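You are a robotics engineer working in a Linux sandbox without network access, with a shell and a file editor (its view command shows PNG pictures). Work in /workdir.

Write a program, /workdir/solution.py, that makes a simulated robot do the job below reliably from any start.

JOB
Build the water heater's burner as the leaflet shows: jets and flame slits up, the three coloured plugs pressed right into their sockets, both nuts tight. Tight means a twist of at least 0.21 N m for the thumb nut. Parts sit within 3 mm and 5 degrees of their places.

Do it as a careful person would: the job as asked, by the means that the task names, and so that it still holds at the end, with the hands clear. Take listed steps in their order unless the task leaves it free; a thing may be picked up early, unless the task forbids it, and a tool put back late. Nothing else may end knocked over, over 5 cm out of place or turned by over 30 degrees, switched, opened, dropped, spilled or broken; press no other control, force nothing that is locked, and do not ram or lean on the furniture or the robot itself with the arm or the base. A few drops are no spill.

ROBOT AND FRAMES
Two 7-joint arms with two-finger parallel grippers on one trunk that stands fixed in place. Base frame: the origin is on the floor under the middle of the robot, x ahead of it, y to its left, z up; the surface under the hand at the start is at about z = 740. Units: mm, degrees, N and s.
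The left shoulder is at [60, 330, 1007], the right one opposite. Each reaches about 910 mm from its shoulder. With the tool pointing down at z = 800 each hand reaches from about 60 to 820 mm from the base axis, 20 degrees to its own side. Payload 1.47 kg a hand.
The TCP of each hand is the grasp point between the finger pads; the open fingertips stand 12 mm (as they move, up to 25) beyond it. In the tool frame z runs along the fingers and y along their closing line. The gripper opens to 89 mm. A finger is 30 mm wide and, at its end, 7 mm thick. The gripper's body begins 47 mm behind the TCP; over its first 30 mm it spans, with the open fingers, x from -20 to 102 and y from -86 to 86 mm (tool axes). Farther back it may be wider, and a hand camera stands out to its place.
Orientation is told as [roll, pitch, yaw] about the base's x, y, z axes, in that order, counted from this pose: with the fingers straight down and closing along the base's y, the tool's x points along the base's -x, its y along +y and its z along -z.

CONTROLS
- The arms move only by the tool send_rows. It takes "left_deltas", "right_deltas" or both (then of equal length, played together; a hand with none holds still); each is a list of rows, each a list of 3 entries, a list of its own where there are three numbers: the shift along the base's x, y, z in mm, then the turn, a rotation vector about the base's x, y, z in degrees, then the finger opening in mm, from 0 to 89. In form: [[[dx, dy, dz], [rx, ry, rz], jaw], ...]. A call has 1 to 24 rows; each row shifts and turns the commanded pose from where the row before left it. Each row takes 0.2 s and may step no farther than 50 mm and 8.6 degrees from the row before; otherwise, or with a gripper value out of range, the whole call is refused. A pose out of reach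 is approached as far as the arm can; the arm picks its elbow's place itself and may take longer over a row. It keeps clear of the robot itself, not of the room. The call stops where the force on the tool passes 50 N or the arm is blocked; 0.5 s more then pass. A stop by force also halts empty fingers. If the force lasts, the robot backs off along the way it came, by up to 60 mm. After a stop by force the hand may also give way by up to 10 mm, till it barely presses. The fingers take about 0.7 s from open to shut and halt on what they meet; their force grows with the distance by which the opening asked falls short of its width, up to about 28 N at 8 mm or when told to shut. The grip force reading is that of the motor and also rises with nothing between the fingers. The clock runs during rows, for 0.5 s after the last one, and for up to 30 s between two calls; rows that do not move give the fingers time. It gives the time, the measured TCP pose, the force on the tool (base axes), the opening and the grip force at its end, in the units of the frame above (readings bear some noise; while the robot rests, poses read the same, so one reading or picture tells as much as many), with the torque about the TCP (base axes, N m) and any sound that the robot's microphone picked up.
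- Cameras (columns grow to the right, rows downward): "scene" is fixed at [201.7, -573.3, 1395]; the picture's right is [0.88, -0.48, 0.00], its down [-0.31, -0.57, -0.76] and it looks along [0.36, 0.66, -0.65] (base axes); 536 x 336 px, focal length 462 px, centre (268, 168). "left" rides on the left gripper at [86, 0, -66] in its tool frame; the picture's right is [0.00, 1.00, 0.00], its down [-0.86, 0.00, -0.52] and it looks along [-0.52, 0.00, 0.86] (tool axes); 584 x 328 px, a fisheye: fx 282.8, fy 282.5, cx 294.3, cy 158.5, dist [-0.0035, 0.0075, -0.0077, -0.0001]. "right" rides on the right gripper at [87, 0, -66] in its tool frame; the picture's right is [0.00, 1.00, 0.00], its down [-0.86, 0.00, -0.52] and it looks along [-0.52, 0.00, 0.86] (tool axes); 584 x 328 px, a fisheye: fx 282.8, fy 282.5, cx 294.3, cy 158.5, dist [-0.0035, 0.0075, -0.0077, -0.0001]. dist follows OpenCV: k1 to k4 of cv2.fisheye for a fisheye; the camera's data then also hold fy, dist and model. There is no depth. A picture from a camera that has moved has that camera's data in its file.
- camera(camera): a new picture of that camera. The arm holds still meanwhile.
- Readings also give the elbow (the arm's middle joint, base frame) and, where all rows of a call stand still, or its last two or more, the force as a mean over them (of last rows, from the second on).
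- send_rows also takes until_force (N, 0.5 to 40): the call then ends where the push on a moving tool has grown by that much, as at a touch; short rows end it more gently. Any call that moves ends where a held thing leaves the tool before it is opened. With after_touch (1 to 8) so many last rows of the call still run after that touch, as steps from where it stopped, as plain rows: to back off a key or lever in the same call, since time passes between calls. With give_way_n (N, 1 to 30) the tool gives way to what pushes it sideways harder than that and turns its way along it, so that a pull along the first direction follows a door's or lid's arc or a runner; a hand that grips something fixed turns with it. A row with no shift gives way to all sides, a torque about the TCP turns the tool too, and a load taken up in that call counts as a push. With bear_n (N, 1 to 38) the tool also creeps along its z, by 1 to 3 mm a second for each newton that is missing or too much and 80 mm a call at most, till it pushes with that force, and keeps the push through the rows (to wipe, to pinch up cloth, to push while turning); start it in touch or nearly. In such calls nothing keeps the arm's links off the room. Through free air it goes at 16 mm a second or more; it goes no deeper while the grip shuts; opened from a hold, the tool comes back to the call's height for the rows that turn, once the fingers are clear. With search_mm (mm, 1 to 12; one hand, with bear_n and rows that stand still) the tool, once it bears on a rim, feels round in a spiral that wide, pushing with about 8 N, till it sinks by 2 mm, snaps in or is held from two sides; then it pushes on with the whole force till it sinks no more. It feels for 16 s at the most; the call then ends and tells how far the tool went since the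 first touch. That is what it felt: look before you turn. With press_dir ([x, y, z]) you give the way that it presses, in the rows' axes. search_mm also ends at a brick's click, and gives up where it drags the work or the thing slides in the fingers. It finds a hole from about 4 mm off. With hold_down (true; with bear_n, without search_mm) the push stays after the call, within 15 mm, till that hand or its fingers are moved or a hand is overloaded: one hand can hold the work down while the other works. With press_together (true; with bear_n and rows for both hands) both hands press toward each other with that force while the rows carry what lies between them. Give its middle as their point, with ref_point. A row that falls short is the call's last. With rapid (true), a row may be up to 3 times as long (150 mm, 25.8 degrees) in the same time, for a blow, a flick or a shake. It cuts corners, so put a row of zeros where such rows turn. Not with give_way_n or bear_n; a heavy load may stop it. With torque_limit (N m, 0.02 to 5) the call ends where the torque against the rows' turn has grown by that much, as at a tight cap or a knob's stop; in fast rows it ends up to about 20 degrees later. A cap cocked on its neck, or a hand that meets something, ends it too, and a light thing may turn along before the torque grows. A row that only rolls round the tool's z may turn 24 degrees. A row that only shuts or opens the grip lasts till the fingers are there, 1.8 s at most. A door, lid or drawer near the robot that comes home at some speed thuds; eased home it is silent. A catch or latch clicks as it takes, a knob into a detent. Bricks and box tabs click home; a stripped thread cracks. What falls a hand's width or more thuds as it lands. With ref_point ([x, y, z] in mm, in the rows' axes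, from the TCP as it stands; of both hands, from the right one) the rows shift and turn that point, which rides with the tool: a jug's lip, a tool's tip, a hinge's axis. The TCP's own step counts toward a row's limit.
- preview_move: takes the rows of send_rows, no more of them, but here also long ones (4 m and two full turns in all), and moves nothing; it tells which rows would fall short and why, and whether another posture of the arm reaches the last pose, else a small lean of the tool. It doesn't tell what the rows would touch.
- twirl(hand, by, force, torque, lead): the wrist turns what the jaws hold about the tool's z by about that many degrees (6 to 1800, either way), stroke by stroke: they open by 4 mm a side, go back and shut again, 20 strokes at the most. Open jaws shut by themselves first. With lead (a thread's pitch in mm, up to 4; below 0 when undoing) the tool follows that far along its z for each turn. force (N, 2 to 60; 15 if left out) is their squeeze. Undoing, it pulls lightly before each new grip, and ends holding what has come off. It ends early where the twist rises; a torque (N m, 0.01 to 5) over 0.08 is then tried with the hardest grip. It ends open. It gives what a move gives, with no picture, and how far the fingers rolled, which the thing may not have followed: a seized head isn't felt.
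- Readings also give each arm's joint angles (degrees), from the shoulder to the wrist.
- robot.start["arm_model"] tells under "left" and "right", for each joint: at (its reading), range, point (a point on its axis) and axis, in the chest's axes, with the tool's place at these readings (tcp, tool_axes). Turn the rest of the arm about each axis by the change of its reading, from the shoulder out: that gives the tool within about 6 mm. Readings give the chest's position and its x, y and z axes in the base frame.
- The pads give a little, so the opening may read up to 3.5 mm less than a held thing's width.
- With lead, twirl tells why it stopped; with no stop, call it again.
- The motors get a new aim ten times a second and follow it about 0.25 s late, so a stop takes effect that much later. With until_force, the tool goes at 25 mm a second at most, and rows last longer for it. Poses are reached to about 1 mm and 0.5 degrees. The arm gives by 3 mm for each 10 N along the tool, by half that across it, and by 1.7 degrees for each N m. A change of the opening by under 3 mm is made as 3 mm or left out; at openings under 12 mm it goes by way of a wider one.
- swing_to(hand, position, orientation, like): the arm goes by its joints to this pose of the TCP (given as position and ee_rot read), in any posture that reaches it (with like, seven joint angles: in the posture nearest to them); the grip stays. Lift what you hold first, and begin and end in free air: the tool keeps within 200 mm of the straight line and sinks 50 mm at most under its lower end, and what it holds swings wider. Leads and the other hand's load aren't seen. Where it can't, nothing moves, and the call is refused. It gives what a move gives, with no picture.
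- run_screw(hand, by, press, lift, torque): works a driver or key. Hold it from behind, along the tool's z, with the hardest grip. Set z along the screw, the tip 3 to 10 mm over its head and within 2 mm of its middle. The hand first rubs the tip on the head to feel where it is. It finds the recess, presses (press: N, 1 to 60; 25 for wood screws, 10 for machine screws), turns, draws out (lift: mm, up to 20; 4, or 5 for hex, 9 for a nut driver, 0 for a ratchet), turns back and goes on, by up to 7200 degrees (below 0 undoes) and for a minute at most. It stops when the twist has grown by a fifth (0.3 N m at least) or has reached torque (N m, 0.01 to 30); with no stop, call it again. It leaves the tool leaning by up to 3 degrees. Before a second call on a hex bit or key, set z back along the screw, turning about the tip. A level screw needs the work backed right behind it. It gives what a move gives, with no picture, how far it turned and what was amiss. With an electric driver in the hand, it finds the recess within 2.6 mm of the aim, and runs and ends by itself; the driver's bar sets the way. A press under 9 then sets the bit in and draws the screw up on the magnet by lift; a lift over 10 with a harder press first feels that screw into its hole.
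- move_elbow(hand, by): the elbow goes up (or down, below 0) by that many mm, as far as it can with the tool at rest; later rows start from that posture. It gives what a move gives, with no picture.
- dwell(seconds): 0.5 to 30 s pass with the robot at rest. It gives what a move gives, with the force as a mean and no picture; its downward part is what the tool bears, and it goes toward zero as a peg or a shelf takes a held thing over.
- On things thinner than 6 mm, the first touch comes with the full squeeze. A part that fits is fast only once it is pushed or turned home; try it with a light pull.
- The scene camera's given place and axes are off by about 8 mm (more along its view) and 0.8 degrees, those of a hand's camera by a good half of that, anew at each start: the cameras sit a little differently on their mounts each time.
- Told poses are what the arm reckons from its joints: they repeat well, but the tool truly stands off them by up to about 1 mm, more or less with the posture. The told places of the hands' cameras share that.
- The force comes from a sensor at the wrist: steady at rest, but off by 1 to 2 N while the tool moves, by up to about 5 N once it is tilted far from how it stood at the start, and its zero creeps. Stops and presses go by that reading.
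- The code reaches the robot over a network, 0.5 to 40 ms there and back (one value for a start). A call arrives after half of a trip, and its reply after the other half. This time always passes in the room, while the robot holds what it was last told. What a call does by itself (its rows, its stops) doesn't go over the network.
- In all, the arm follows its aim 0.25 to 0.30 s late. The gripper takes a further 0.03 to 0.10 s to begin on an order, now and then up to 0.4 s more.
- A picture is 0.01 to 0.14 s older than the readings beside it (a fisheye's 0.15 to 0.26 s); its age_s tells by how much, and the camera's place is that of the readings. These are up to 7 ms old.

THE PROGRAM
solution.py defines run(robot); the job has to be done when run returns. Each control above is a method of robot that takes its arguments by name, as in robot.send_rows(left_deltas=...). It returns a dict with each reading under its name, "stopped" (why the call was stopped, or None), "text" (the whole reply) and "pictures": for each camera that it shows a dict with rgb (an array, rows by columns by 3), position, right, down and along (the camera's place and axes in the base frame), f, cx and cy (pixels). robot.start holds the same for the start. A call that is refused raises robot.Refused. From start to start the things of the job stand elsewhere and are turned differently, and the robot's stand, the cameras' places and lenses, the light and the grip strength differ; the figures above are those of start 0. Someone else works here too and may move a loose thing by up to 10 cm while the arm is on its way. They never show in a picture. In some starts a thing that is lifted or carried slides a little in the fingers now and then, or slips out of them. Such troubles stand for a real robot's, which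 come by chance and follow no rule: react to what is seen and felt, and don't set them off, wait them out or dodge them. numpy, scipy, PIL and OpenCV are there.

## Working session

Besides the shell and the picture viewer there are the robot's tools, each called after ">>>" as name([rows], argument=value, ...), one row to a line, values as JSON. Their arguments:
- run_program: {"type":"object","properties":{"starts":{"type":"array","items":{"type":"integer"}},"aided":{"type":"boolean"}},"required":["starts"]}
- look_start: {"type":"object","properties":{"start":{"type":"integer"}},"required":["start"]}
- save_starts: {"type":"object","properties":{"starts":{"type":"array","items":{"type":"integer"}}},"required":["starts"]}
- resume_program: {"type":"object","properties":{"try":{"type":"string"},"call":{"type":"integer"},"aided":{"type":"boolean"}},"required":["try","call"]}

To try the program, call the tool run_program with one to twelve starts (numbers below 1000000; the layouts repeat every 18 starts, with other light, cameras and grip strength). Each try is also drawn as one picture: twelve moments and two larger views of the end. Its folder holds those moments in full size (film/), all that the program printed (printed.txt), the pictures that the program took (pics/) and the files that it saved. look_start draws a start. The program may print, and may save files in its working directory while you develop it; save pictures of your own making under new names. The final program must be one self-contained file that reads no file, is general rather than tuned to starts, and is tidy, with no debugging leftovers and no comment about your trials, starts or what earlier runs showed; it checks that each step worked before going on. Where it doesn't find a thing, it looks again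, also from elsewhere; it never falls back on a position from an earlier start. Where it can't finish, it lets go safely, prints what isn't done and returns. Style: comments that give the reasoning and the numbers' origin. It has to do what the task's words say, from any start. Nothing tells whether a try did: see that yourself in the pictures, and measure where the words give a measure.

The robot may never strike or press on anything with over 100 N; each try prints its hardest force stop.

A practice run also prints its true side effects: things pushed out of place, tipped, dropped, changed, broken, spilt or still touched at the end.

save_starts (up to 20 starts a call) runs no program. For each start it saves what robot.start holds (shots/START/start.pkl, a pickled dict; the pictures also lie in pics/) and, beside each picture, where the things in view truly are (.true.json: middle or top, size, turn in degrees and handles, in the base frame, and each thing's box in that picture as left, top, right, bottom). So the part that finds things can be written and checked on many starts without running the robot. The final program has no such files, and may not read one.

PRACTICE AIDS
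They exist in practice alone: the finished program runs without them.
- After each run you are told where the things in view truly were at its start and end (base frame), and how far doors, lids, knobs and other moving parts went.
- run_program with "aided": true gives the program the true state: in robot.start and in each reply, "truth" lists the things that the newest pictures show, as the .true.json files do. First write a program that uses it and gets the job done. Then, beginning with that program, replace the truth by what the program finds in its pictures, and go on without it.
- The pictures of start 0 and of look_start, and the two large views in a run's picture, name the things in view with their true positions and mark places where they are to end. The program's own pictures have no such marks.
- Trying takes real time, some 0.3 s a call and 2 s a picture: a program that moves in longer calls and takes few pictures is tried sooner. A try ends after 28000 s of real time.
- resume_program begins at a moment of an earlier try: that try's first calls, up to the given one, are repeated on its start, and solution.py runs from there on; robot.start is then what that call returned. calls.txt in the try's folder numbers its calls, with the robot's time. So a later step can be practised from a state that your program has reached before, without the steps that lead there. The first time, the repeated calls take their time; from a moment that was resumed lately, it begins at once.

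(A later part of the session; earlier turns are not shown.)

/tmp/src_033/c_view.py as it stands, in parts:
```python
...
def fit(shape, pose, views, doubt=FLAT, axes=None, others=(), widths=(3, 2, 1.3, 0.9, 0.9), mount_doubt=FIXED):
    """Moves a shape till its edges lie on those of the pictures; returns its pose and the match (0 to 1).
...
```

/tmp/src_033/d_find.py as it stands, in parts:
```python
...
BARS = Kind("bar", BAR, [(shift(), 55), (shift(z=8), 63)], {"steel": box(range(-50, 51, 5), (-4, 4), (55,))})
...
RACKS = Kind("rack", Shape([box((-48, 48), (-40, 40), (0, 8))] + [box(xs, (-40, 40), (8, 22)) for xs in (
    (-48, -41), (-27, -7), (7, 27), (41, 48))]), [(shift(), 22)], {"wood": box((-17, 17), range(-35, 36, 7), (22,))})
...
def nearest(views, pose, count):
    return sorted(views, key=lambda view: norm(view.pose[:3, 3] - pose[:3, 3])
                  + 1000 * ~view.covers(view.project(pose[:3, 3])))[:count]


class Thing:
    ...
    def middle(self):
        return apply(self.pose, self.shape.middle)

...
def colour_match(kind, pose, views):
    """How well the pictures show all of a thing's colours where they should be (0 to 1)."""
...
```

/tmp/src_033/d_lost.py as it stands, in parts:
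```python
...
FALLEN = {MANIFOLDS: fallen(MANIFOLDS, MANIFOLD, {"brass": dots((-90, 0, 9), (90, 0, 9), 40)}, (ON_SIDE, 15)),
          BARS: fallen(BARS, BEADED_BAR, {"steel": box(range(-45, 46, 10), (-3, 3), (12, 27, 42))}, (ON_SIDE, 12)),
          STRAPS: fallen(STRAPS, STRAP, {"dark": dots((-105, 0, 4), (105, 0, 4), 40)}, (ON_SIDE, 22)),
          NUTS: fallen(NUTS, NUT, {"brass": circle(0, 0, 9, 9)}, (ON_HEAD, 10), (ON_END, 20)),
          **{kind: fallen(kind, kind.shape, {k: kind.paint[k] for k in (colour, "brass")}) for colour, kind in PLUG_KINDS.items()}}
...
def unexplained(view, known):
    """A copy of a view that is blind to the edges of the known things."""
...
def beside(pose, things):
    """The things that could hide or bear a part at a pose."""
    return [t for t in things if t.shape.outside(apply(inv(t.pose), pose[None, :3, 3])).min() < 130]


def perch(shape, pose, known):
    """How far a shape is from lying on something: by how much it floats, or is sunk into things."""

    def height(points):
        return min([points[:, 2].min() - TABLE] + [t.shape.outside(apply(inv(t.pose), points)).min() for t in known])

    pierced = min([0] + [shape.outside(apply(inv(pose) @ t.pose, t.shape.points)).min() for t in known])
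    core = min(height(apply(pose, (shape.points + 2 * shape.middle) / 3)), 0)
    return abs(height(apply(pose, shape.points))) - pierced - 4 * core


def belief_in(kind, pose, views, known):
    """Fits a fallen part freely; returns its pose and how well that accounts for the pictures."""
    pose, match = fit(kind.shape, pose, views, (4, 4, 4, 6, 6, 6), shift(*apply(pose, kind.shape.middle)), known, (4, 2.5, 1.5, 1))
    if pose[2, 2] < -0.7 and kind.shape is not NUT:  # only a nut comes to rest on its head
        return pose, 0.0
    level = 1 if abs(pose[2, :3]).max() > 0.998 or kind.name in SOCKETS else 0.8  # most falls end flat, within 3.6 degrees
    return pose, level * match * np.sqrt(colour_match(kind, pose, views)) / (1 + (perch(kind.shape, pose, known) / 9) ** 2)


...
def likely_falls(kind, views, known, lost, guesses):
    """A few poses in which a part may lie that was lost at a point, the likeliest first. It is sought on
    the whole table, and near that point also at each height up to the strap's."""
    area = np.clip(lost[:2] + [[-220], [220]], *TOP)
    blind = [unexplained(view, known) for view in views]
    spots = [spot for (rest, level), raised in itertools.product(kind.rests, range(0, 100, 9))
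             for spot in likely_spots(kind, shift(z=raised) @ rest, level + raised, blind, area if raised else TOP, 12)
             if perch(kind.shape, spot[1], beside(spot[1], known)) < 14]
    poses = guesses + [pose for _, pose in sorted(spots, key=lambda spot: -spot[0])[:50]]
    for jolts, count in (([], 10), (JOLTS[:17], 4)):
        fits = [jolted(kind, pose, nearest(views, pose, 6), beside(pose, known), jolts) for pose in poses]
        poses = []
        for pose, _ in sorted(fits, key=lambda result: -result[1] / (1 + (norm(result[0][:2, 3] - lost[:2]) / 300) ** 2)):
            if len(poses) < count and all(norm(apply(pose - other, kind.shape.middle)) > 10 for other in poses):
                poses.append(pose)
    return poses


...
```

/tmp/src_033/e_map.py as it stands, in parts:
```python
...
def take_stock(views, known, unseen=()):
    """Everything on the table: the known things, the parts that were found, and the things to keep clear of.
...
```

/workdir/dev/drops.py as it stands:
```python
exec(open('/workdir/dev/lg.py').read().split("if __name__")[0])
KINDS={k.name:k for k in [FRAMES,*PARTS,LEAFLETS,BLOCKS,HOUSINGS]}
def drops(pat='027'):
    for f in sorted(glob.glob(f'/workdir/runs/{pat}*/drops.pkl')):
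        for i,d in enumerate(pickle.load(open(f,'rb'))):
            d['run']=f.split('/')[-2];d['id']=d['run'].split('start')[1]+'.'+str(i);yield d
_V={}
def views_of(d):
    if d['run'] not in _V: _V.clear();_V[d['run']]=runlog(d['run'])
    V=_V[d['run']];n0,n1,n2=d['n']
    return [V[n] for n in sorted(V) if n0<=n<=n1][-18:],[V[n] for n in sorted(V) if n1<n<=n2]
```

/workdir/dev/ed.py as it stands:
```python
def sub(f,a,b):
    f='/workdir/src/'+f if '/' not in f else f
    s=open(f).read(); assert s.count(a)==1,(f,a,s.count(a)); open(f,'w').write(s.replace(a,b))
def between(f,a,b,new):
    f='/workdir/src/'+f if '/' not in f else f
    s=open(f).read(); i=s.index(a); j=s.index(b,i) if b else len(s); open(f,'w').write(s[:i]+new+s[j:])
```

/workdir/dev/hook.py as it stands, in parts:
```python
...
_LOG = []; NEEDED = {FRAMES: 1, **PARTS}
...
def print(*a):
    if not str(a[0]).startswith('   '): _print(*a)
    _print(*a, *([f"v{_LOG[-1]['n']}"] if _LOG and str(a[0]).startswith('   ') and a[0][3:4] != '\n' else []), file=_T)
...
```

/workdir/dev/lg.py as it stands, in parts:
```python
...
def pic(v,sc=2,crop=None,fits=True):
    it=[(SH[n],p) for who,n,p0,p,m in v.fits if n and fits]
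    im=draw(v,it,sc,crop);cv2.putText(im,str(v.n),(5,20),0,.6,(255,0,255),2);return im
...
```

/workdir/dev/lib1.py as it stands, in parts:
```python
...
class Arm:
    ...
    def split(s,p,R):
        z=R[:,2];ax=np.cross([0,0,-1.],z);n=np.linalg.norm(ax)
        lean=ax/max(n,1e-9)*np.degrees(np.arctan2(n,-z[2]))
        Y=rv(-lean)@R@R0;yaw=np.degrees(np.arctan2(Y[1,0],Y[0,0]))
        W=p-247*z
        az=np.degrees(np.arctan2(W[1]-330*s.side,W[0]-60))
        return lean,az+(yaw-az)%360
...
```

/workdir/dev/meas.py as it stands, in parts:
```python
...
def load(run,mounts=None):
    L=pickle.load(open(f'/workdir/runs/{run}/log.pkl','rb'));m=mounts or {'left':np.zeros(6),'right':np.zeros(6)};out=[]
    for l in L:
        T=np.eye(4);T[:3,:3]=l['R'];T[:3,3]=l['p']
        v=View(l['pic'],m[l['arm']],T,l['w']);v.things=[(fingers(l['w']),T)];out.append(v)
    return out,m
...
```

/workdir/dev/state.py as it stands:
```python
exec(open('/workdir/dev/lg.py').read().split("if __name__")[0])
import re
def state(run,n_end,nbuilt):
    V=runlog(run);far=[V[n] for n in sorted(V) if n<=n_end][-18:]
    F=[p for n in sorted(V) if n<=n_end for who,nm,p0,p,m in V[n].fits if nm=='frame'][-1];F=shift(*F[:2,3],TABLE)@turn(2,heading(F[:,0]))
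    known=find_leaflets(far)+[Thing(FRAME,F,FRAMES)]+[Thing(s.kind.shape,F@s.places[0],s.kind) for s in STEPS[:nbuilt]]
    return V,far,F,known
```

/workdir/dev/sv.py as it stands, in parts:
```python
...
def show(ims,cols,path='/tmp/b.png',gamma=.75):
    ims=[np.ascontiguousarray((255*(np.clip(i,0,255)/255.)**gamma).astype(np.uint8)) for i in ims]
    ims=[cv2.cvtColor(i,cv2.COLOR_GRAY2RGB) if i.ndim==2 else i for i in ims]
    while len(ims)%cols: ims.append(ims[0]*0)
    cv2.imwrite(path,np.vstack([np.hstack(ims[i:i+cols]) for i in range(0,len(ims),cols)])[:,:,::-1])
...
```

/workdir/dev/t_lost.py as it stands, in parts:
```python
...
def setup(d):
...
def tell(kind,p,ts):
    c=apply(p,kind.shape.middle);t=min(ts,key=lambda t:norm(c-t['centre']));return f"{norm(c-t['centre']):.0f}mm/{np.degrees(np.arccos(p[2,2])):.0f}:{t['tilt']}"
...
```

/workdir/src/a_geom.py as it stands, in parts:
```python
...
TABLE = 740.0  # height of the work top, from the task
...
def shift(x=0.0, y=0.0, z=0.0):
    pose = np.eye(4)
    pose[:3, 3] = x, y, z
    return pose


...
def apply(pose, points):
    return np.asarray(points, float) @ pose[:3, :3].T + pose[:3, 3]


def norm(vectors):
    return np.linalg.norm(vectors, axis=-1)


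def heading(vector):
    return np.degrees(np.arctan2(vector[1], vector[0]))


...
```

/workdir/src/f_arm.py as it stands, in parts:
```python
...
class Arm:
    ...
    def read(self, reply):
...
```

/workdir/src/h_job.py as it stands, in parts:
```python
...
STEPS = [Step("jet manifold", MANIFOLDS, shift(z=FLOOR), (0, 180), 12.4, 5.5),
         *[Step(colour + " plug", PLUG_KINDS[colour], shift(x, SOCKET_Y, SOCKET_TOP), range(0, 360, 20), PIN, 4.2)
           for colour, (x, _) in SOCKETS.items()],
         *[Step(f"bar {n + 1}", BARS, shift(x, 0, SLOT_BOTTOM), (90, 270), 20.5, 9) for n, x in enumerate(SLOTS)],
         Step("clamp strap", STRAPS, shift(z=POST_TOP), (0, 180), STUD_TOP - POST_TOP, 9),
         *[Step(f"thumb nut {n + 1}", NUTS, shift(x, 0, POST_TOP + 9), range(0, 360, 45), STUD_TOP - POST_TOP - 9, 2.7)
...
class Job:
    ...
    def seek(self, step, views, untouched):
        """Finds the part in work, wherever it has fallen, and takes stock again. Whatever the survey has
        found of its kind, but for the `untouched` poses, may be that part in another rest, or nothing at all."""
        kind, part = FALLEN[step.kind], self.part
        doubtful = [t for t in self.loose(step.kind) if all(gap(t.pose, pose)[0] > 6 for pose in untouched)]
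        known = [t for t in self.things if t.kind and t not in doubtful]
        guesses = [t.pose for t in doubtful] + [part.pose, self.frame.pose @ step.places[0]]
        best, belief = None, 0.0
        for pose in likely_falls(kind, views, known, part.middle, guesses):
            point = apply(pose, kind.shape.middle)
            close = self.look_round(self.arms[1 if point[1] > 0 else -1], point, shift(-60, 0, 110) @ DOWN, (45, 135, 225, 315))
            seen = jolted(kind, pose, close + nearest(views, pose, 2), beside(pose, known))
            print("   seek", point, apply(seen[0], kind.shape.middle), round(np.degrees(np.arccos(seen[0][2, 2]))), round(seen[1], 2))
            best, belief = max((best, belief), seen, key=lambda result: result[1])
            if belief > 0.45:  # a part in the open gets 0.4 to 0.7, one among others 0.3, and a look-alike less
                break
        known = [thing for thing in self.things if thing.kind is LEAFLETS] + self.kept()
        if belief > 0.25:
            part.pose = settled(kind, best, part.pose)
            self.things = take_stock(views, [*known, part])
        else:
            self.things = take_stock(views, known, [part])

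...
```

View /tmp/b.png

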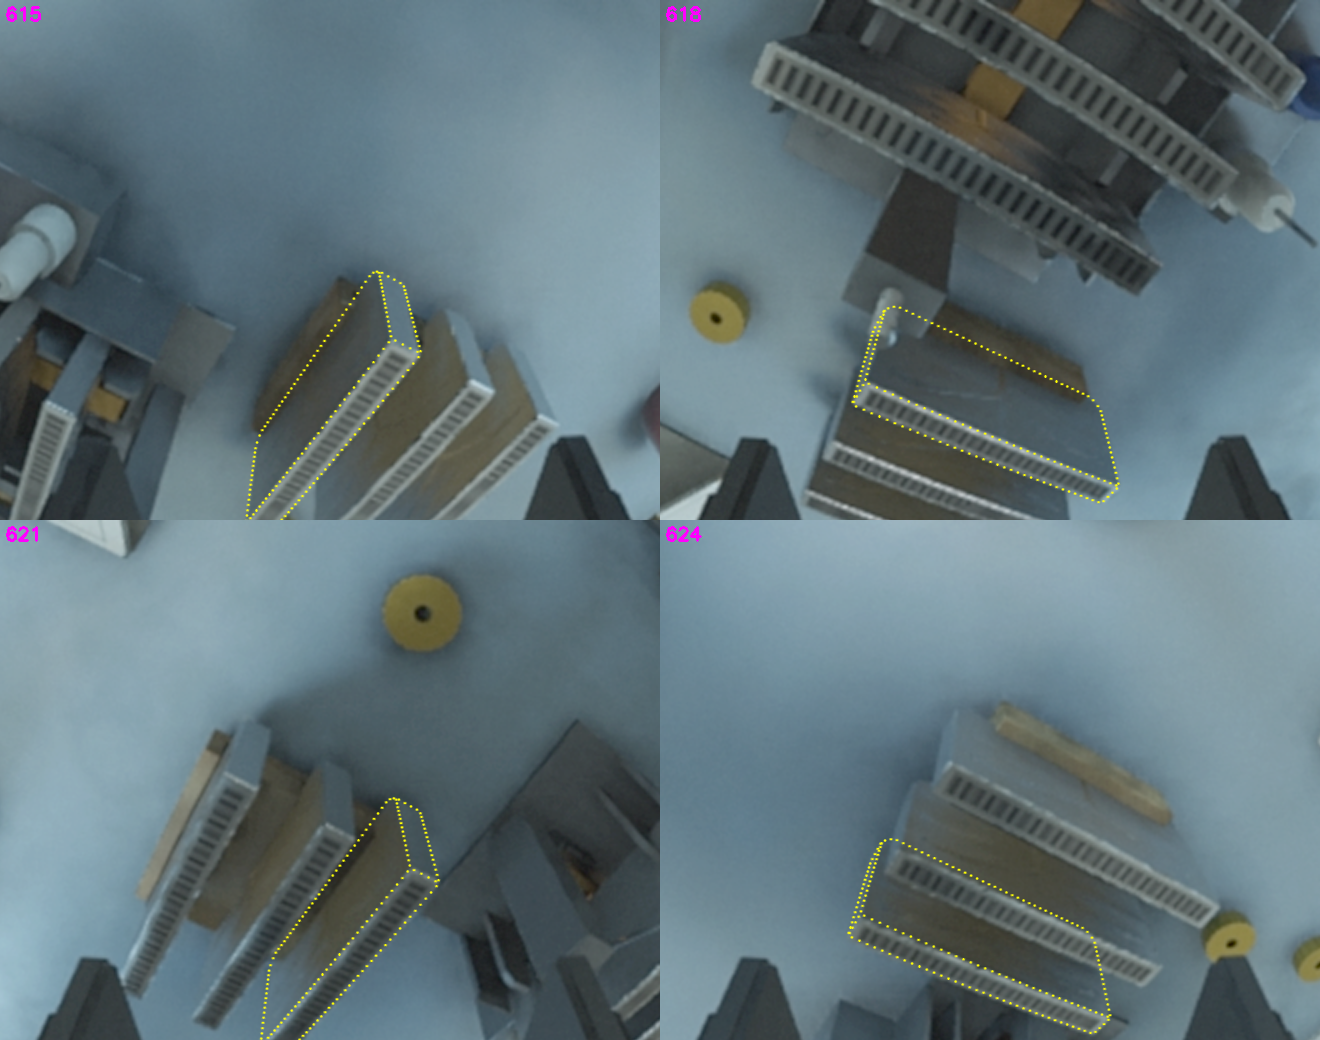

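```bash
cd /workdir; cat dev/t_lost.py; grep -H "seek\|TRUE" runs/02[6-9]*/trace.txt runs/03*/trace.txt | grep -v start114 | sed 's/runs\///; s/\/trace.txt: */ /; s/  */ /g' | awk '{k=$1; if(k!=p) printf "\n%s:",k; p=k; if($2=="seek") printf " %s/%s", $(NF-1),$NF; else {for(i=1;i<=NF;i++) if($i=="off") printf " OFF%s;",$(i+1)}}' | cut -c1-420
```

```text
exec(open('/workdir/dev/drops.py').read())
import os
TN={'bar':'burner bar','nut':'thumb nut','strap':'clamp strap','manifold':'jet manifold',**{v:k for k,v in NAMES.items()}}
KINDS.update({k.name:k for k in (RACKS,RESTS)})
def setup(d):
    far,close=views_of(d);kind=KINDS[d['kind']];T={}
    for v in far+close:
        for t in (v.truth['things'] if isinstance(v.truth,dict) else v.truth): T[t['name'],tuple(t['centre'])]=t
    known=[Thing(LEAFLET if n=='leaflet' else KINDS[n].shape,p,KINDS[n]) for n,so,p,b in d['things'] if n and (b or n!=d['kind'])]
    at=d['at'][:2];ts=[t for t in T.values() if t['name']==TN[d['kind']]]
    ts=[t for t in ts if not any(k.kind is kind and norm(apply(k.pose,kind.shape.middle)-t['centre'])<8 for k in known)]
    d['lost']=min(ts,key=lambda t:norm(at-t['centre'][:2]))
    if d['kind']=='nut': d['lost']=d['truth']
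    for t in ts:
        if norm(np.array(t['centre'])-d['lost']['centre'])>5 and t['tilt']==0: known.append(Thing(kind.shape,shift(z=t['foot_top_z'][0]-truth_pose(t)[2,3])@truth_pose(t),kind))
    return far,close,kind,known,[t for t in T.values() if t['name']==TN[d['kind']]]
def tell(kind,p,ts):
    c=apply(p,kind.shape.middle);t=min(ts,key=lambda t:norm(c-t['centre']));return f"{norm(c-t['centre']):.0f}mm/{np.degrees(np.arccos(p[2,2])):.0f}:{t['tilt']}"
if __name__=='__main__' and sys.argv[0].endswith('t_lost.py'):
  for i,d in enumerate(drops()):
    if d['id'] in ('9.3',) or (sys.argv[1] in '01' and i%2!=int(sys.argv[1])) or (sys.argv[1] not in '01' and d['id'] not in sys.argv[1:]): continue
    if os.environ.get('K') and d['kind'] not in os.environ['K']: continue
    far,close,kind,known,ts=setup(d);t0=time.time()
    poses=likely_falls(FALLEN[kind],far,known,d['at']*[1,1,0]+[0,0,760],[d['frame']@d['place'][0]])
    s=' '.join(f"{tell(kind,p,ts)}," for p in poses)
    t1=time.time()-t0;R=[]
    for q in poses:
        if norm(apply(q,kind.shape.middle)-d['truth']['centre'])<50 and close:
            p,b=jolted(FALLEN[kind],q,close+nearest(far,q,2),beside(q,known));s+=f" | close {tell(kind,p,ts)} {b:.2f}";R.append((p,b))
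            if b>0.45: break
    if R:
        p=settled(FALLEN[kind],max(R,key=lambda r:r[1])[0],np.eye(4));th=Thing(kind.shape,p,kind);t2=time.time()
        things=take_stock(far,[k for k in known if k.kind in (FRAMES,LEAFLETS) or k.kind in PARTS]+[th],{})
        pl=plan_move(th,[d['frame']@x for x in d['place']],[t for t in things if t is not th],[])
        s+=f" | up {p[2,:3]} z {apply(p,kind.shape.corners)[:,2].min()-TABLE:.1f} plan {pl and (pl[1].width,pl[1].stage,pl[3])} {time.time()-t2:.0f}s"
    pickle.dump((poses,[0]*len(poses),R),open(f"/tmp/lost_{d['id']}.pkl",'wb'))
    print(d['id'],d['kind'],'tilt',d['lost']['tilt'],s,f'{t1:.0f}s',flush=True)

028_start10: 0.58/v203 OFF1.1; 0.61/v447 OFF1.9; 0.59/v876 OFF0.8; 0.61/v1013 OFF1.1; 0.75/v1120 OFF1.2;
028_start12: 0.56/v173 OFF0.3; 0.54/v257 OFF0.4; 0.61/v376 OFF1.2; 0.04/v531 0.05/v545 0.03/v561 0.03/v576 OFF291.2; 0.03/v647 0.03/v662 0.03/v677 0.06/v691 OFF291.2; 0.05/v762 0.05/v777 0.04/v792 0.03/v808 OFF291.2; 0.04/v878 0.03/v894 0.04/v908 0.01/v924 OFF291.2; 0.03/v995 0.03/v1010 0.02/v1025 0.03/v1040 OFF291.2;
028_start14: 0.3/v206 0.15/v221 0.07/v236 0.11/v251 OFF2.8; 0.19/v333 0.25/v348 0.07/v363 0.06/v379 OFF8.9; 0.34/v767 0.33/v782 0.2/v797 0.17/v812 OFF10.4; 0.5/v1117 OFF1.4; 0.55/v1207 OFF1.2; 0.55/v1294 OFF0.9; 0.54/v1386 OFF0.8;
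028_start15: 0.59/v169 OFF0.4; 0.58/v293 OFF0.7; 0.14/v749 0.16/v764 0.28/v778 0.13/v794 OFF1.2; 0.38/v1028 0.26/v1043 0.22/v1058 0.13/v1073 OFF0.2; 0.39/v1144 0.38/v1159 0.25/v1174 0.24/v1189 OFF0.1; 0.3/v1260 0.14/v1275 0.18/v1290 0.15/v1305 OFF0.1; 0.37/v1376 0.24/v1391 0.21/v1406 0.18/v1421 OFF0.1; 0.37/v1492 0.23/v1507 0.21/v1522 0.14/v1537 OFF0.1;
028_start7: 0.54/v569 OFF1.2; 0.47/v640 OFF1.1; 0.5/v711 OFF1.1; 0.54/v782 OFF1.2; 0.5/v853 OFF1.1;
028_start8: 0.61/v172 OFF0.5; 0.04/v716 0.08/v731 0.11/v746 0.02/v761 OFF140.5; 0.1/v869 0.09/v884 0.19/v899 0.16/v914 0.11/v984 0.21/v999 0.14/v1014 0.09/v1029 OFF13.1; 0.16/v1100 0.04/v1115 0.03/v1130 0.03/v1145 OFF13.1; 0.08/v1216 0.14/v1231 0.19/v1246 0.05/v1260 OFF13.1; 0.19/v1331 0.08/v1346 0.08/v1361 0.17/v1376 OFF13.1;
029_start7: 0.5/v131 OFF1.1; 0.49/v202 OFF1.4; 0.51/v281 OFF1.0;
030_start8: 0.05/v131 0.02/v146 0.02/v161 0.07/v176 OFF54.3; 0.09/v247 0.11/v262 0.13/v277 0.06/v292 OFF54.3;
031_start8: 0.09/v131 0.08/v146 0.03/v161 0.08/v176 OFF54.3; 0.11/v247 0.1/v262 0.02/v277 0.09/v292 OFF54.3; 0.29/v453 0.2/v468 0.18/v483 0.18/v498 OFF0.5; 0.29/v578 0.22/v593 0.14/v608 0.17/v623 OFF0.8; 0.25/v703 0.3/v718 0.1/v733 0.15/v748 OFF0.7; 0.29/v877 0.2/v892 0.2/v907 0.16/v922 OFF0.1; 0.38/v1061 0.18/v1076 0.25/v1091 0.22/v1106 OFF0.9; 0.42/v1202 0.22/v1217 0.23/v1233 0.17/v1248 OFF0.7; 0.4/v1318 0.32/v1333
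032_start14: 0.52/v130 OFF1.4;
033_start15: 0.37/v131 0.27/v146 0.2/v161 0.16/v176 OFF0.2;
034_start108: 0.54/v785
034_start112: 0.24/v547 0.26/v561 0.17/v566 0.16/v577
034_start115: 0.47/v812 0.45/v941 0.11/v956 0.09/v971 0.1/v986 0.64/v1164
```

```bash
cd /workdir; export OPENBLAS_NUM_THREADS=1; dev/sm.sh 034_start112 1300 '^   \(held\|touch\|confirm\)' | grep "bar 6:"; python3 - <<'E'
exec(open('dev/ed.py').read())
sub('d_lost.py','''def perch(shape, pose, known):
    """How far a shape is from lying on something: by how much it floats, or is sunk into things."""
''','''def perch(kind, pose, known):
    """How far a part is from lying on something: by how much it floats, or is sunk into things.
    A part that is back on its stand hides it, so the stand's height counts as a floor too."""
    shape = kind.shape
''')
sub('d_lost.py','''    return abs(height(apply(pose, shape.points))) - pierced - 4 * core
''','''    foot = apply(pose, shape.corners)[:, 2].min() - TABLE
    floats = min(height(apply(pose, shape.points)), *(abs(foot - apply(rest, shape.corners)[:, 2].min()) for rest, _ in kind.rests))
    return abs(floats) - pierced - 4 * core
''')
sub('d_lost.py','perch(kind.shape, pose, known)','perch(kind, pose, known)')
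sub('d_lost.py','perch(kind.shape, spot[1],','perch(kind, spot[1],')
E
cat >> dev/hook.py <<'E'
_jolted = jolted
def jolted(kind, pose, *a):
    import sys
    r = _jolted(kind, pose, *a); f = sys._getframe(1)
    if f.f_code.co_name == 'seek':
        _LOG[-1]['fits'].append(('seek', kind.name, pose, r[0], r[1]))
        _LOG[-1]['known'] = [(t.kind.name, t.pose) for t in f.f_locals['known']]
    return r
E
cat > /tmp/t.py <<'E'
exec(open('/workdir/dev/state.py').read())
def event(run,n_end,nb,lost):
    V,far,F,known=state(run,n_end,nb)
    th=take_stock(far,known)
    b=min([t for t in th if t.kind is BARS],key=lambda t:norm(t.middle[:2]-lost));kn=[t for t in th if t.kind and t is not b]
    K=FALLEN[BARS];ns=[n for n in sorted(V) if n_end<n<n_end+62]
    for pose in likely_falls(K,far,kn,b.middle+[0,0,20],[b.pose,F@STEPS[nb].places[0]]):
        pt=apply(pose,K.shape.middle)
        cl=sorted([V[n] for n in ns],key=lambda v:norm(apply(v.tool@shift(-60,0,110),[0,0,0])-pt))[:4]
        vs=cl+nearest(far,pose,2);near=beside(pose,kn);s=''
        for name,views in (('plain',vs),('blind',[unexplained(v,near) for v in vs])):
            p,bel=jolted(K,pose,views,near);s+=f' {name} {apply(p,K.shape.middle).round()} {bel:.2f}'
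        print(pt.round(),s,flush=True)
for e in eval(sys.argv[1]): print(e);event(*e)
E
python3 /tmp/t.py "[('034_start114',610,7,(524,221)),('034_start114',376,4,(482,-111))]" > /tmp/o1 2>&1 & python3 /tmp/t.py "[('034_start114',726,7,(524,221)),('034_start112',533,9,(596,-439))]" >/tmp/o2 2>&1; wait; cat /tmp/o1 /tmp/o2
```

```text
bar 6: the part did not come up (stopped in row 9 (right hand): the held thing left the tool; the commanded pose is now the measured one) | survey 2 [0 -0.2] 0.54 v534 | stock [('bar', [582, -439, 748])] v534 | seek [581.8 -439.6 785.2] [581.8 -439.5 788.5] 0 0.24 v547 | seek [581.9 -439.6 774.8] [582.5 -439.1 775.3] 0 0.26 v561 | seek [248 -465.1 768.9] [245.7 -461.3 771] 7 0.17 v566 | seek [248.9 -490.6 772.5] [247.2 -490.1 765.8] 13 0.16 v577 | plan R 12 0 True 0 v577 | pick [0.7 0.6 0] 0.3 0.37 v586
('034_start114', 610, 7, (524, 221))
[523. 225. 774.]  plain [526. 225. 775.] 0.24 blind [524. 221. 775.] 0.28
[519. 247. 832.]  plain [517. 247. 831.] 0.14 blind [519. 243. 836.] 0.10
[579.  90. 829.]  plain [577.  90. 827.] 0.23 blind [571.  91. 827.] 0.07
[539. 248. 836.]  plain [537. 248. 829.] 0.13 blind [534. 247. 831.] 0.10
('034_start114', 376, 4, (482, -111))
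[ 482. -111.  775.]  plain [ 482. -111.  776.] 0.44 blind [ 482. -111.  776.] 0.44
[ 480. -142.  830.]  plain [ 481. -144.  830.] 0.21 blind [ 484. -144.  830.] 0.13
[ 484. -144.  813.]  plain [ 485. -144.  815.] 0.18 blind [ 485. -144.  817.] 0.11
[ 480. -173.  837.]  plain [ 483. -172.  828.] 0.15 blind [ 482. -164.  835.] 0.10
('034_start114', 726, 7, (524, 221))
[523. 222. 773.]  plain [524. 222. 776.] 0.36 blind [524. 221. 776.] 0.35
[523. 257. 830.]  plain [524. 257. 830.] 0.15 blind [522. 255. 832.] 0.08
[520. 266. 798.]  plain [519. 267. 791.] 0.17 blind [520. 262. 797.] 0.07
[586.  82. 840.]  plain [584.  83. 839.] 0.18 blind [583.  79. 824.] 0.07
('034_start112', 533, 9, (596, -439))
[ 581. -440.  783.]  plain [ 582. -439.  776.] 0.25 blind [ 582. -439.  776.] 0.23
[ 571. -440.  793.]  plain [ 571. -439.  790.] 0.19 blind [ 570. -439.  790.] 0.15
[ 582. -440.  773.]  plain [ 582. -440.  776.] 0.23 blind [ 582. -440.  776.] 0.19
[ 590. -440.  788.]  plain [ 582. -440.  791.] 0.21 blind [ 582. -439.  789.] 0.18
```

```bash
cd /workdir; export OPENBLAS_NUM_THREADS=1; cat > /tmp/t2.py <<'E'
exec(open('/workdir/dev/state.py').read())
V,far,F,known=state('034_start112',534,9)
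th=take_stock(far,known)
for t in th:
    if t.kind in (BARS,RACKS): print(t.kind.name,t.pose[:3,3].round(1),round(heading(t.pose[:,0])))
b=[t for t in th if t.kind is BARS and abs(t.pose[1,3]+439)<8][0]
kn=[t for t in th if t.kind and t is not b]
cl=[V[n] for n in sorted(V) if 535<=n<=561];print([v.n for v in cl])
def parts(K,pose,views,kn):
    p,m=fit(K.shape,pose,views,(4,4,4,6,6,6),shift(*apply(pose,K.shape.middle)),kn,(4,2.5,1.5,1))
    print(apply(p,K.shape.middle).round(1),p[2,:3].round(3),'match',round(m,2),'col',round(colour_match(K,p,views),2),'perch',round(perch(K,p,kn),1),[ (t.kind.name,round(perch(K,p,[t]),1)) for t in kn])
    return p
p=parts(FALLEN[BARS],b.pose,cl[4:]+nearest(far,b.pose,2),beside(b.pose,kn))
p=parts(BARS,b.pose,cl[4:]+nearest(far,b.pose,2),beside(b.pose,kn))
for v in cl: v.fits=[('x','bar',p,p,1)]
show([pic(v,2,(130,0,460,260)) for v in cl[4:]],2,gamma=.8)
E
python3 /tmp/t2.py
```

```text
bar [ 438.8 -172.6  771.6] 108
bar [ 467.4 -163.5  771.6] 108
bar [ 495.9 -154.3  771.6] 108
bar [ 524.5 -145.2  771.6] 108
bar [ 553.1 -136.1  771.6] 108
bar [ 582.3 -439.3  748. ] 0
rack [458.1  54.7 740. ] 66
rack [ 596.1 -406.   740. ] 90
[538, 541, 544, 547, 552, 555, 558, 561]
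[ 582.4 -439.1  775.3] [ 0.   -0.01  1.  ] match 0.44 col 0.34 perch 0.1 [('housing', np.float64(0.0)), ('housing', np.float64(0.0)), ('block', np.float64(0.0)), ('rack', np.float64(0.1))]
[ 582.5 -438.8  775.3] [ 0. -0.  1.] match 0.54 col 0.79 perch 0.5 [('housing', np.float64(0.0)), ('housing', np.float64(0.0)), ('block', np.float64(0.0)), ('rack', np.float64(0.5))]
```

View /tmp/b.png

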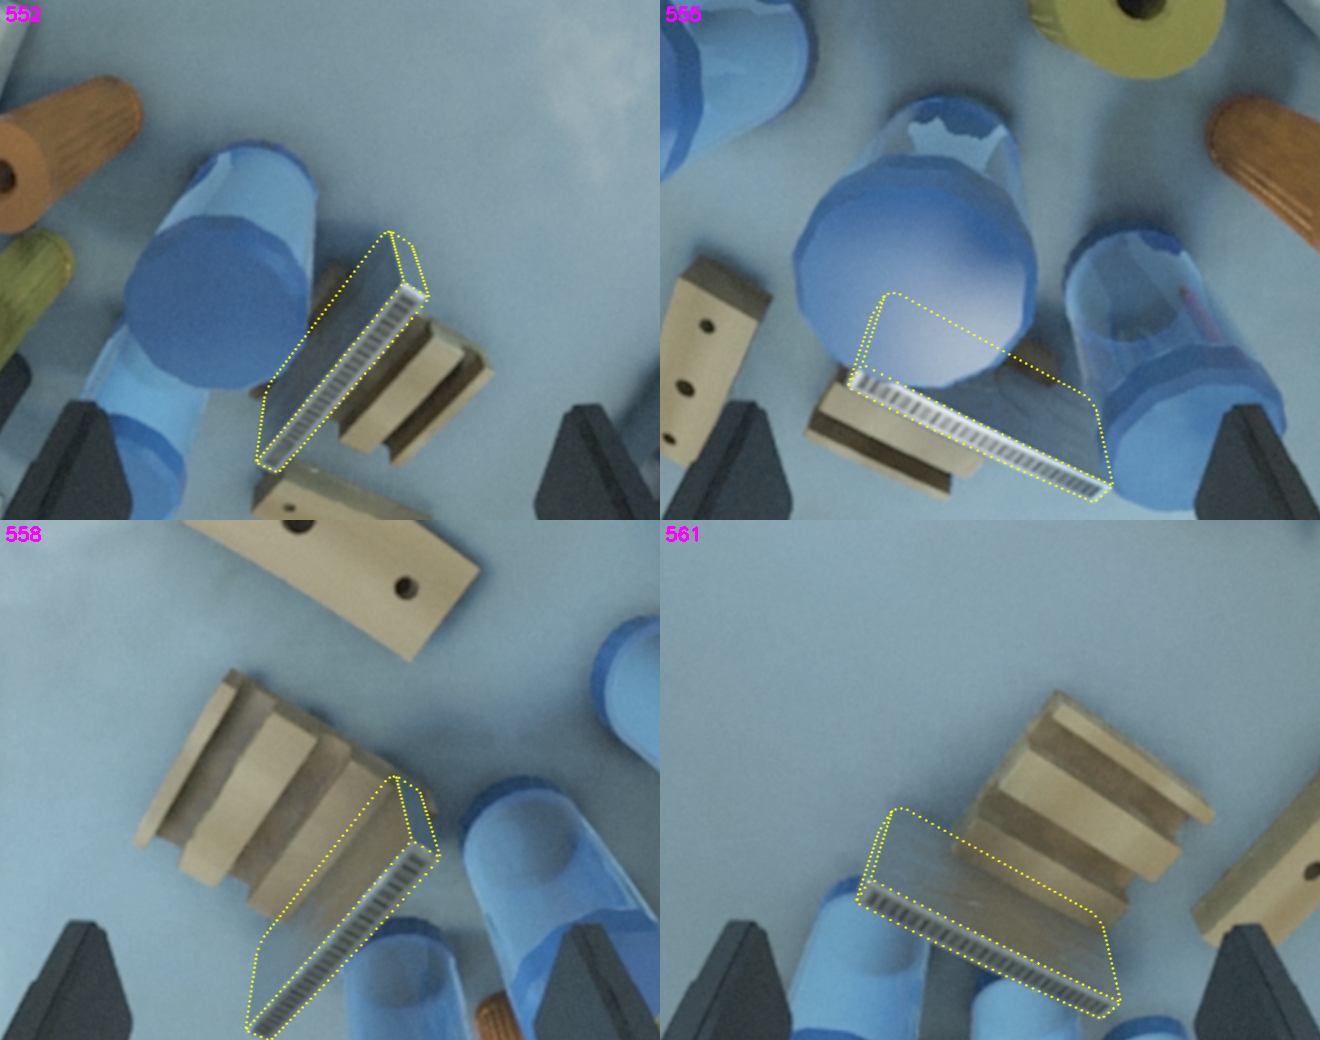

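```bash
cd /workdir; export OPENBLAS_NUM_THREADS=1; python3 - <<'E'
exec(open('dev/ed.py').read())
sub('d_lost.py','''    pose, match = fit(kind.shape, pose, views, (4, 4, 4, 6, 6, 6)''','''    if kind is FALLEN[BARS] and pose[2, 2] > 0.9:  # an upright bar is known by its top; its sides mirror its neighbours
        kind = BARS
    pose, match = fit(kind.shape, pose, views, (4, 4, 4, 6, 6, 6)''')
E
ls /tmp/lost_*.pkl | wc -l; cat > /tmp/t3.py <<'E'
exec(open('/workdir/dev/t_lost.py').read().split("if __name__")[0])
for i,d in enumerate(drops()):
    f=f"/tmp/lost_{d['id']}.pkl"
    if i%2!=int(sys.argv[1]) or not os.path.exists(f): continue
    far,close,kind,known,ts=setup(d);poses=pickle.load(open(f,'rb'))[0];s=''
    for q in [q for q in poses if norm(apply(q,kind.shape.middle)-d['truth']['centre'])<50 and close][:2]:
        near=beside(q,known);vs=close+nearest(far,q,2);s+=' |'
        for views in (vs,[unexplained(v,near) for v in vs]):
            p,b=jolted(FALLEN[kind],q,views,near);s+=f" {tell(kind,p,ts)} {b:.2f}"
        if b>0.45: break
    print(d['id'],d['kind'],s,flush=True)
E
timeout 570 python3 /tmp/t3.py 0 > /tmp/o1 2>&1 & timeout 570 python3 /tmp/t3.py 1 >/tmp/o2 2>&1; wait; cat /tmp/o1 /tmp/o2 | sort -k2,2
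```

```text
34
1.0 bar  | 1mm/1:0 0.64 1mm/1:0 0.56
1.1 bar  | 1mm/90:90 0.44 1mm/90:90 0.44
2.2 bar  | 1mm/4:4 0.39 1mm/3:4 0.36 | 16mm/4:4 0.16 18mm/3:4 0.11
2.3 bar  | 1mm/3:4 0.40 1mm/4:4 0.38 | 18mm/3:4 0.16 16mm/5:4 0.17
2.4 bar  | 1mm/4:4 0.35 1mm/4:4 0.33 | 2mm/3:4 0.37 1mm/4:4 0.33
22.2 bar  | 2mm/1:0 0.46 2mm/1:0 0.43 | 22mm/0:0 0.20 20mm/2:0 0.14
22.3 bar  | 1mm/0:0 0.44 1mm/0:0 0.39 | 12mm/9:0 0.18 2mm/1:0 0.39
25.4 bar  | 2mm/39:39 0.35 2mm/39:39 0.31 | 30mm/1:39 0.20 24mm/38:39 0.20
25.5 bar 
25.6 bar  | 1mm/89:90 0.36 1mm/90:90 0.35
3.0 bar  | 14mm/25:0 0.30 12mm/23:0 0.29 | 27mm/91:0 0.20 25mm/92:0 0.14
3.1 bar  | 0mm/90:90 0.36 0mm/90:90 0.35
31.1 bar  | 2mm/89:89 0.45 2mm/89:89 0.44
31.2 bar  | 2mm/89:89 0.44 2mm/89:89 0.43
31.3 bar  | 2mm/89:89 0.43 2mm/89:89 0.43
5.1 bar  | 1mm/0:0 0.48 1mm/0:0 0.47
9.1 bar  | 0mm/87:86 0.38 0mm/87:86 0.37 | 22mm/90:86 0.15 22mm/90:86 0.15
22.0 blue  | 2mm/89:90 0.50 2mm/89:90 0.50
25.2 blue  | 2mm/90:90 0.49 2mm/90:90 0.49
31.0 blue  | 2mm/90:90 0.52 2mm/90:90 0.52
2.0 manifold  | 1mm/8:9 0.37 1mm/8:9 0.37 | 33mm/97:9 0.11 29mm/24:9 0.10
25.0 manifold  | 1mm/89:90 0.65 1mm/89:90 0.65
22.4 nut  | 1mm/180:180 0.48 1mm/180:180 0.48
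3.3 nut  | 1mm/1:0 0.71 1mm/1:0 0.71
2.1 red  | 1mm/90:90 0.28 1mm/89:90 0.29 | 28mm/62:90 0.06 31mm/65:90 0.05
22.1 red  | 1mm/91:90 0.46 1mm/91:90 0.46
25.3 red  | 2mm/89:90 0.43 2mm/89:90 0.43
5.0 red  | 1mm/90:90 0.50 1mm/90:90 0.51
2.5 strap  | 1mm/2:180 0.58 1mm/2:180 0.58
3.2 strap  | 2mm/1:0 0.74 2mm/1:0 0.74
5.2 strap  | 1mm/1:0 0.62 1mm/1:0 0.62
9.2 strap  | 2mm/91:90 0.56 2mm/91:90 0.56
25.1 white  | 1mm/88:90 0.44 1mm/88:90 0.44
9.0 white  | 2mm/89:90 0.31 2mm/89:90 0.32
```

```bash
cd /workdir; export OPENBLAS_NUM_THREADS=1; python3 - <<'E'
exec(open('dev/ed.py').read())
sub('h_job.py','''            seen = jolted(kind, pose, close + nearest(views, pose, 2), beside(pose, known))
''','''            near = beside(pose, known)
            seen = jolted(kind, pose, [unexplained(view, near) for view in close + nearest(views, pose, 2)], near)
''')
E
python3 dev/build.py dev/hook.py; python3 -c "import solution"; dev/sm.sh 034_start115 900 '^   \(held\|touch\|confirm\|survey\)' | grep "blue plug\|nut"; dev/sm.sh 034_start108 900 '^   \(held\|touch\|confirm\|survey\)' | grep "strap"
```

```text
blue plug | plan R 15.0 0 False 10 v142 | pick [1 -1.6 0] 0.0 0.47 v266
blue plug: the fingers did not close on the part | stock [('blue', [735, -187, 752])] v328 | plan R 15.0 0 False 3 v328 | pick [0.4 -0.5 0] 0.1 0.28 v335 | plan L 15.0 0 True 50 v345 | pick [3.3 -3.7 0] 0.2 0.48 v359
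thumb nut 1 | plan L 28 0 True 0 v726 | pick [-0.2 -0.5 0] 0.0 0.53 v732
thumb nut 1: the hand was stopped on its way (stopped in row 11 (left hand): the held thing left the tool; the commanded pose is now the measured one) | stock [('nut', [605, 255, 740])] v798 | seek [567.6 220.8 753] [567.6 220.6 752.6] 91 0.47 v812 | plan L 28 1 False 15 v812 | pick [0.5 0.7 0] 0.3 0.41 v820 | plan L 28 0 False 50 v830 | pick [-0.1 -0.7 0] 0.1 0.29 v843 | plan L 28 0 True 0 v853 | pick [0 0.9 0] 0.1 0.67 v865
thumb nut 1: the part did not come up (stopped in row 11 (left hand): the held thing left the tool; the commanded pose is now the measured one) | stock [('nut', [605, 255, 740]), ('nut', [434, -43, 740])] v928 | seek [433.9 -44.1 744.9] [433 -44.4 745.7] 180 0.45 v941 | seek [501.9 -223.6 760.1] [503.2 -223.4 754.3] 89 0.11 v956 | seek [453.1 -222.2 756.8] [454.9 -222.4 752.5] 88 0.09 v971 | seek [502.1 -154.6 765.4] [503.5 -153.5 758.5] 70 0.1 v986 | plan L 28 1 False 50 v986 | pick [-0.1 0.4 0] 0.0 0.28 v997 | plan R 28 0 False 50 v1007 | pick [0.7 -1.8 0] 0.2 0.29 v1023 | plan L 28 0 True 0 v1034 | pick [1.4 -0.4 0] 0.0 0.59 v1051 | turned 2181.0 True v1065
thumb nut 2 | plan L 28 0 True 0 v1065 | pick [-0.1 -0.6 0] 0.3 0.58 v1088
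thumb nut 2: the part did not come up (stopped in row 9 (left hand): the held thing left the tool; the commanded pose is now the measured one) | stock [('nut', [607, 255, 740])] v1150 | seek [606.8 254.5 747.1] [606.7 254.3 747.1] 1 0.64 v1164 | plan L 28 0 True 0 v1164 | pick [0.2 -0.3 0] 0.1 0.62 v1172 | turned 2163.0 True v1186
clamp strap | plan L 24 0 False 25 v701 | pick [0.1 -1.4 0] 0.0 0.53 v708
clamp strap: the part did not come up (stopped in row 11 (left hand): the held thing left the tool; the commanded pose is now the measured one) | stock [('strap', [767, 1, 740])] v771 | seek [766.3 1.6 745.6] [766.7 1.8 744] 1 0.54 v785 | plan R 22 0 True 45 v785 | pick [-0.9 -2.3 0] 0.1 0.71 v793
```

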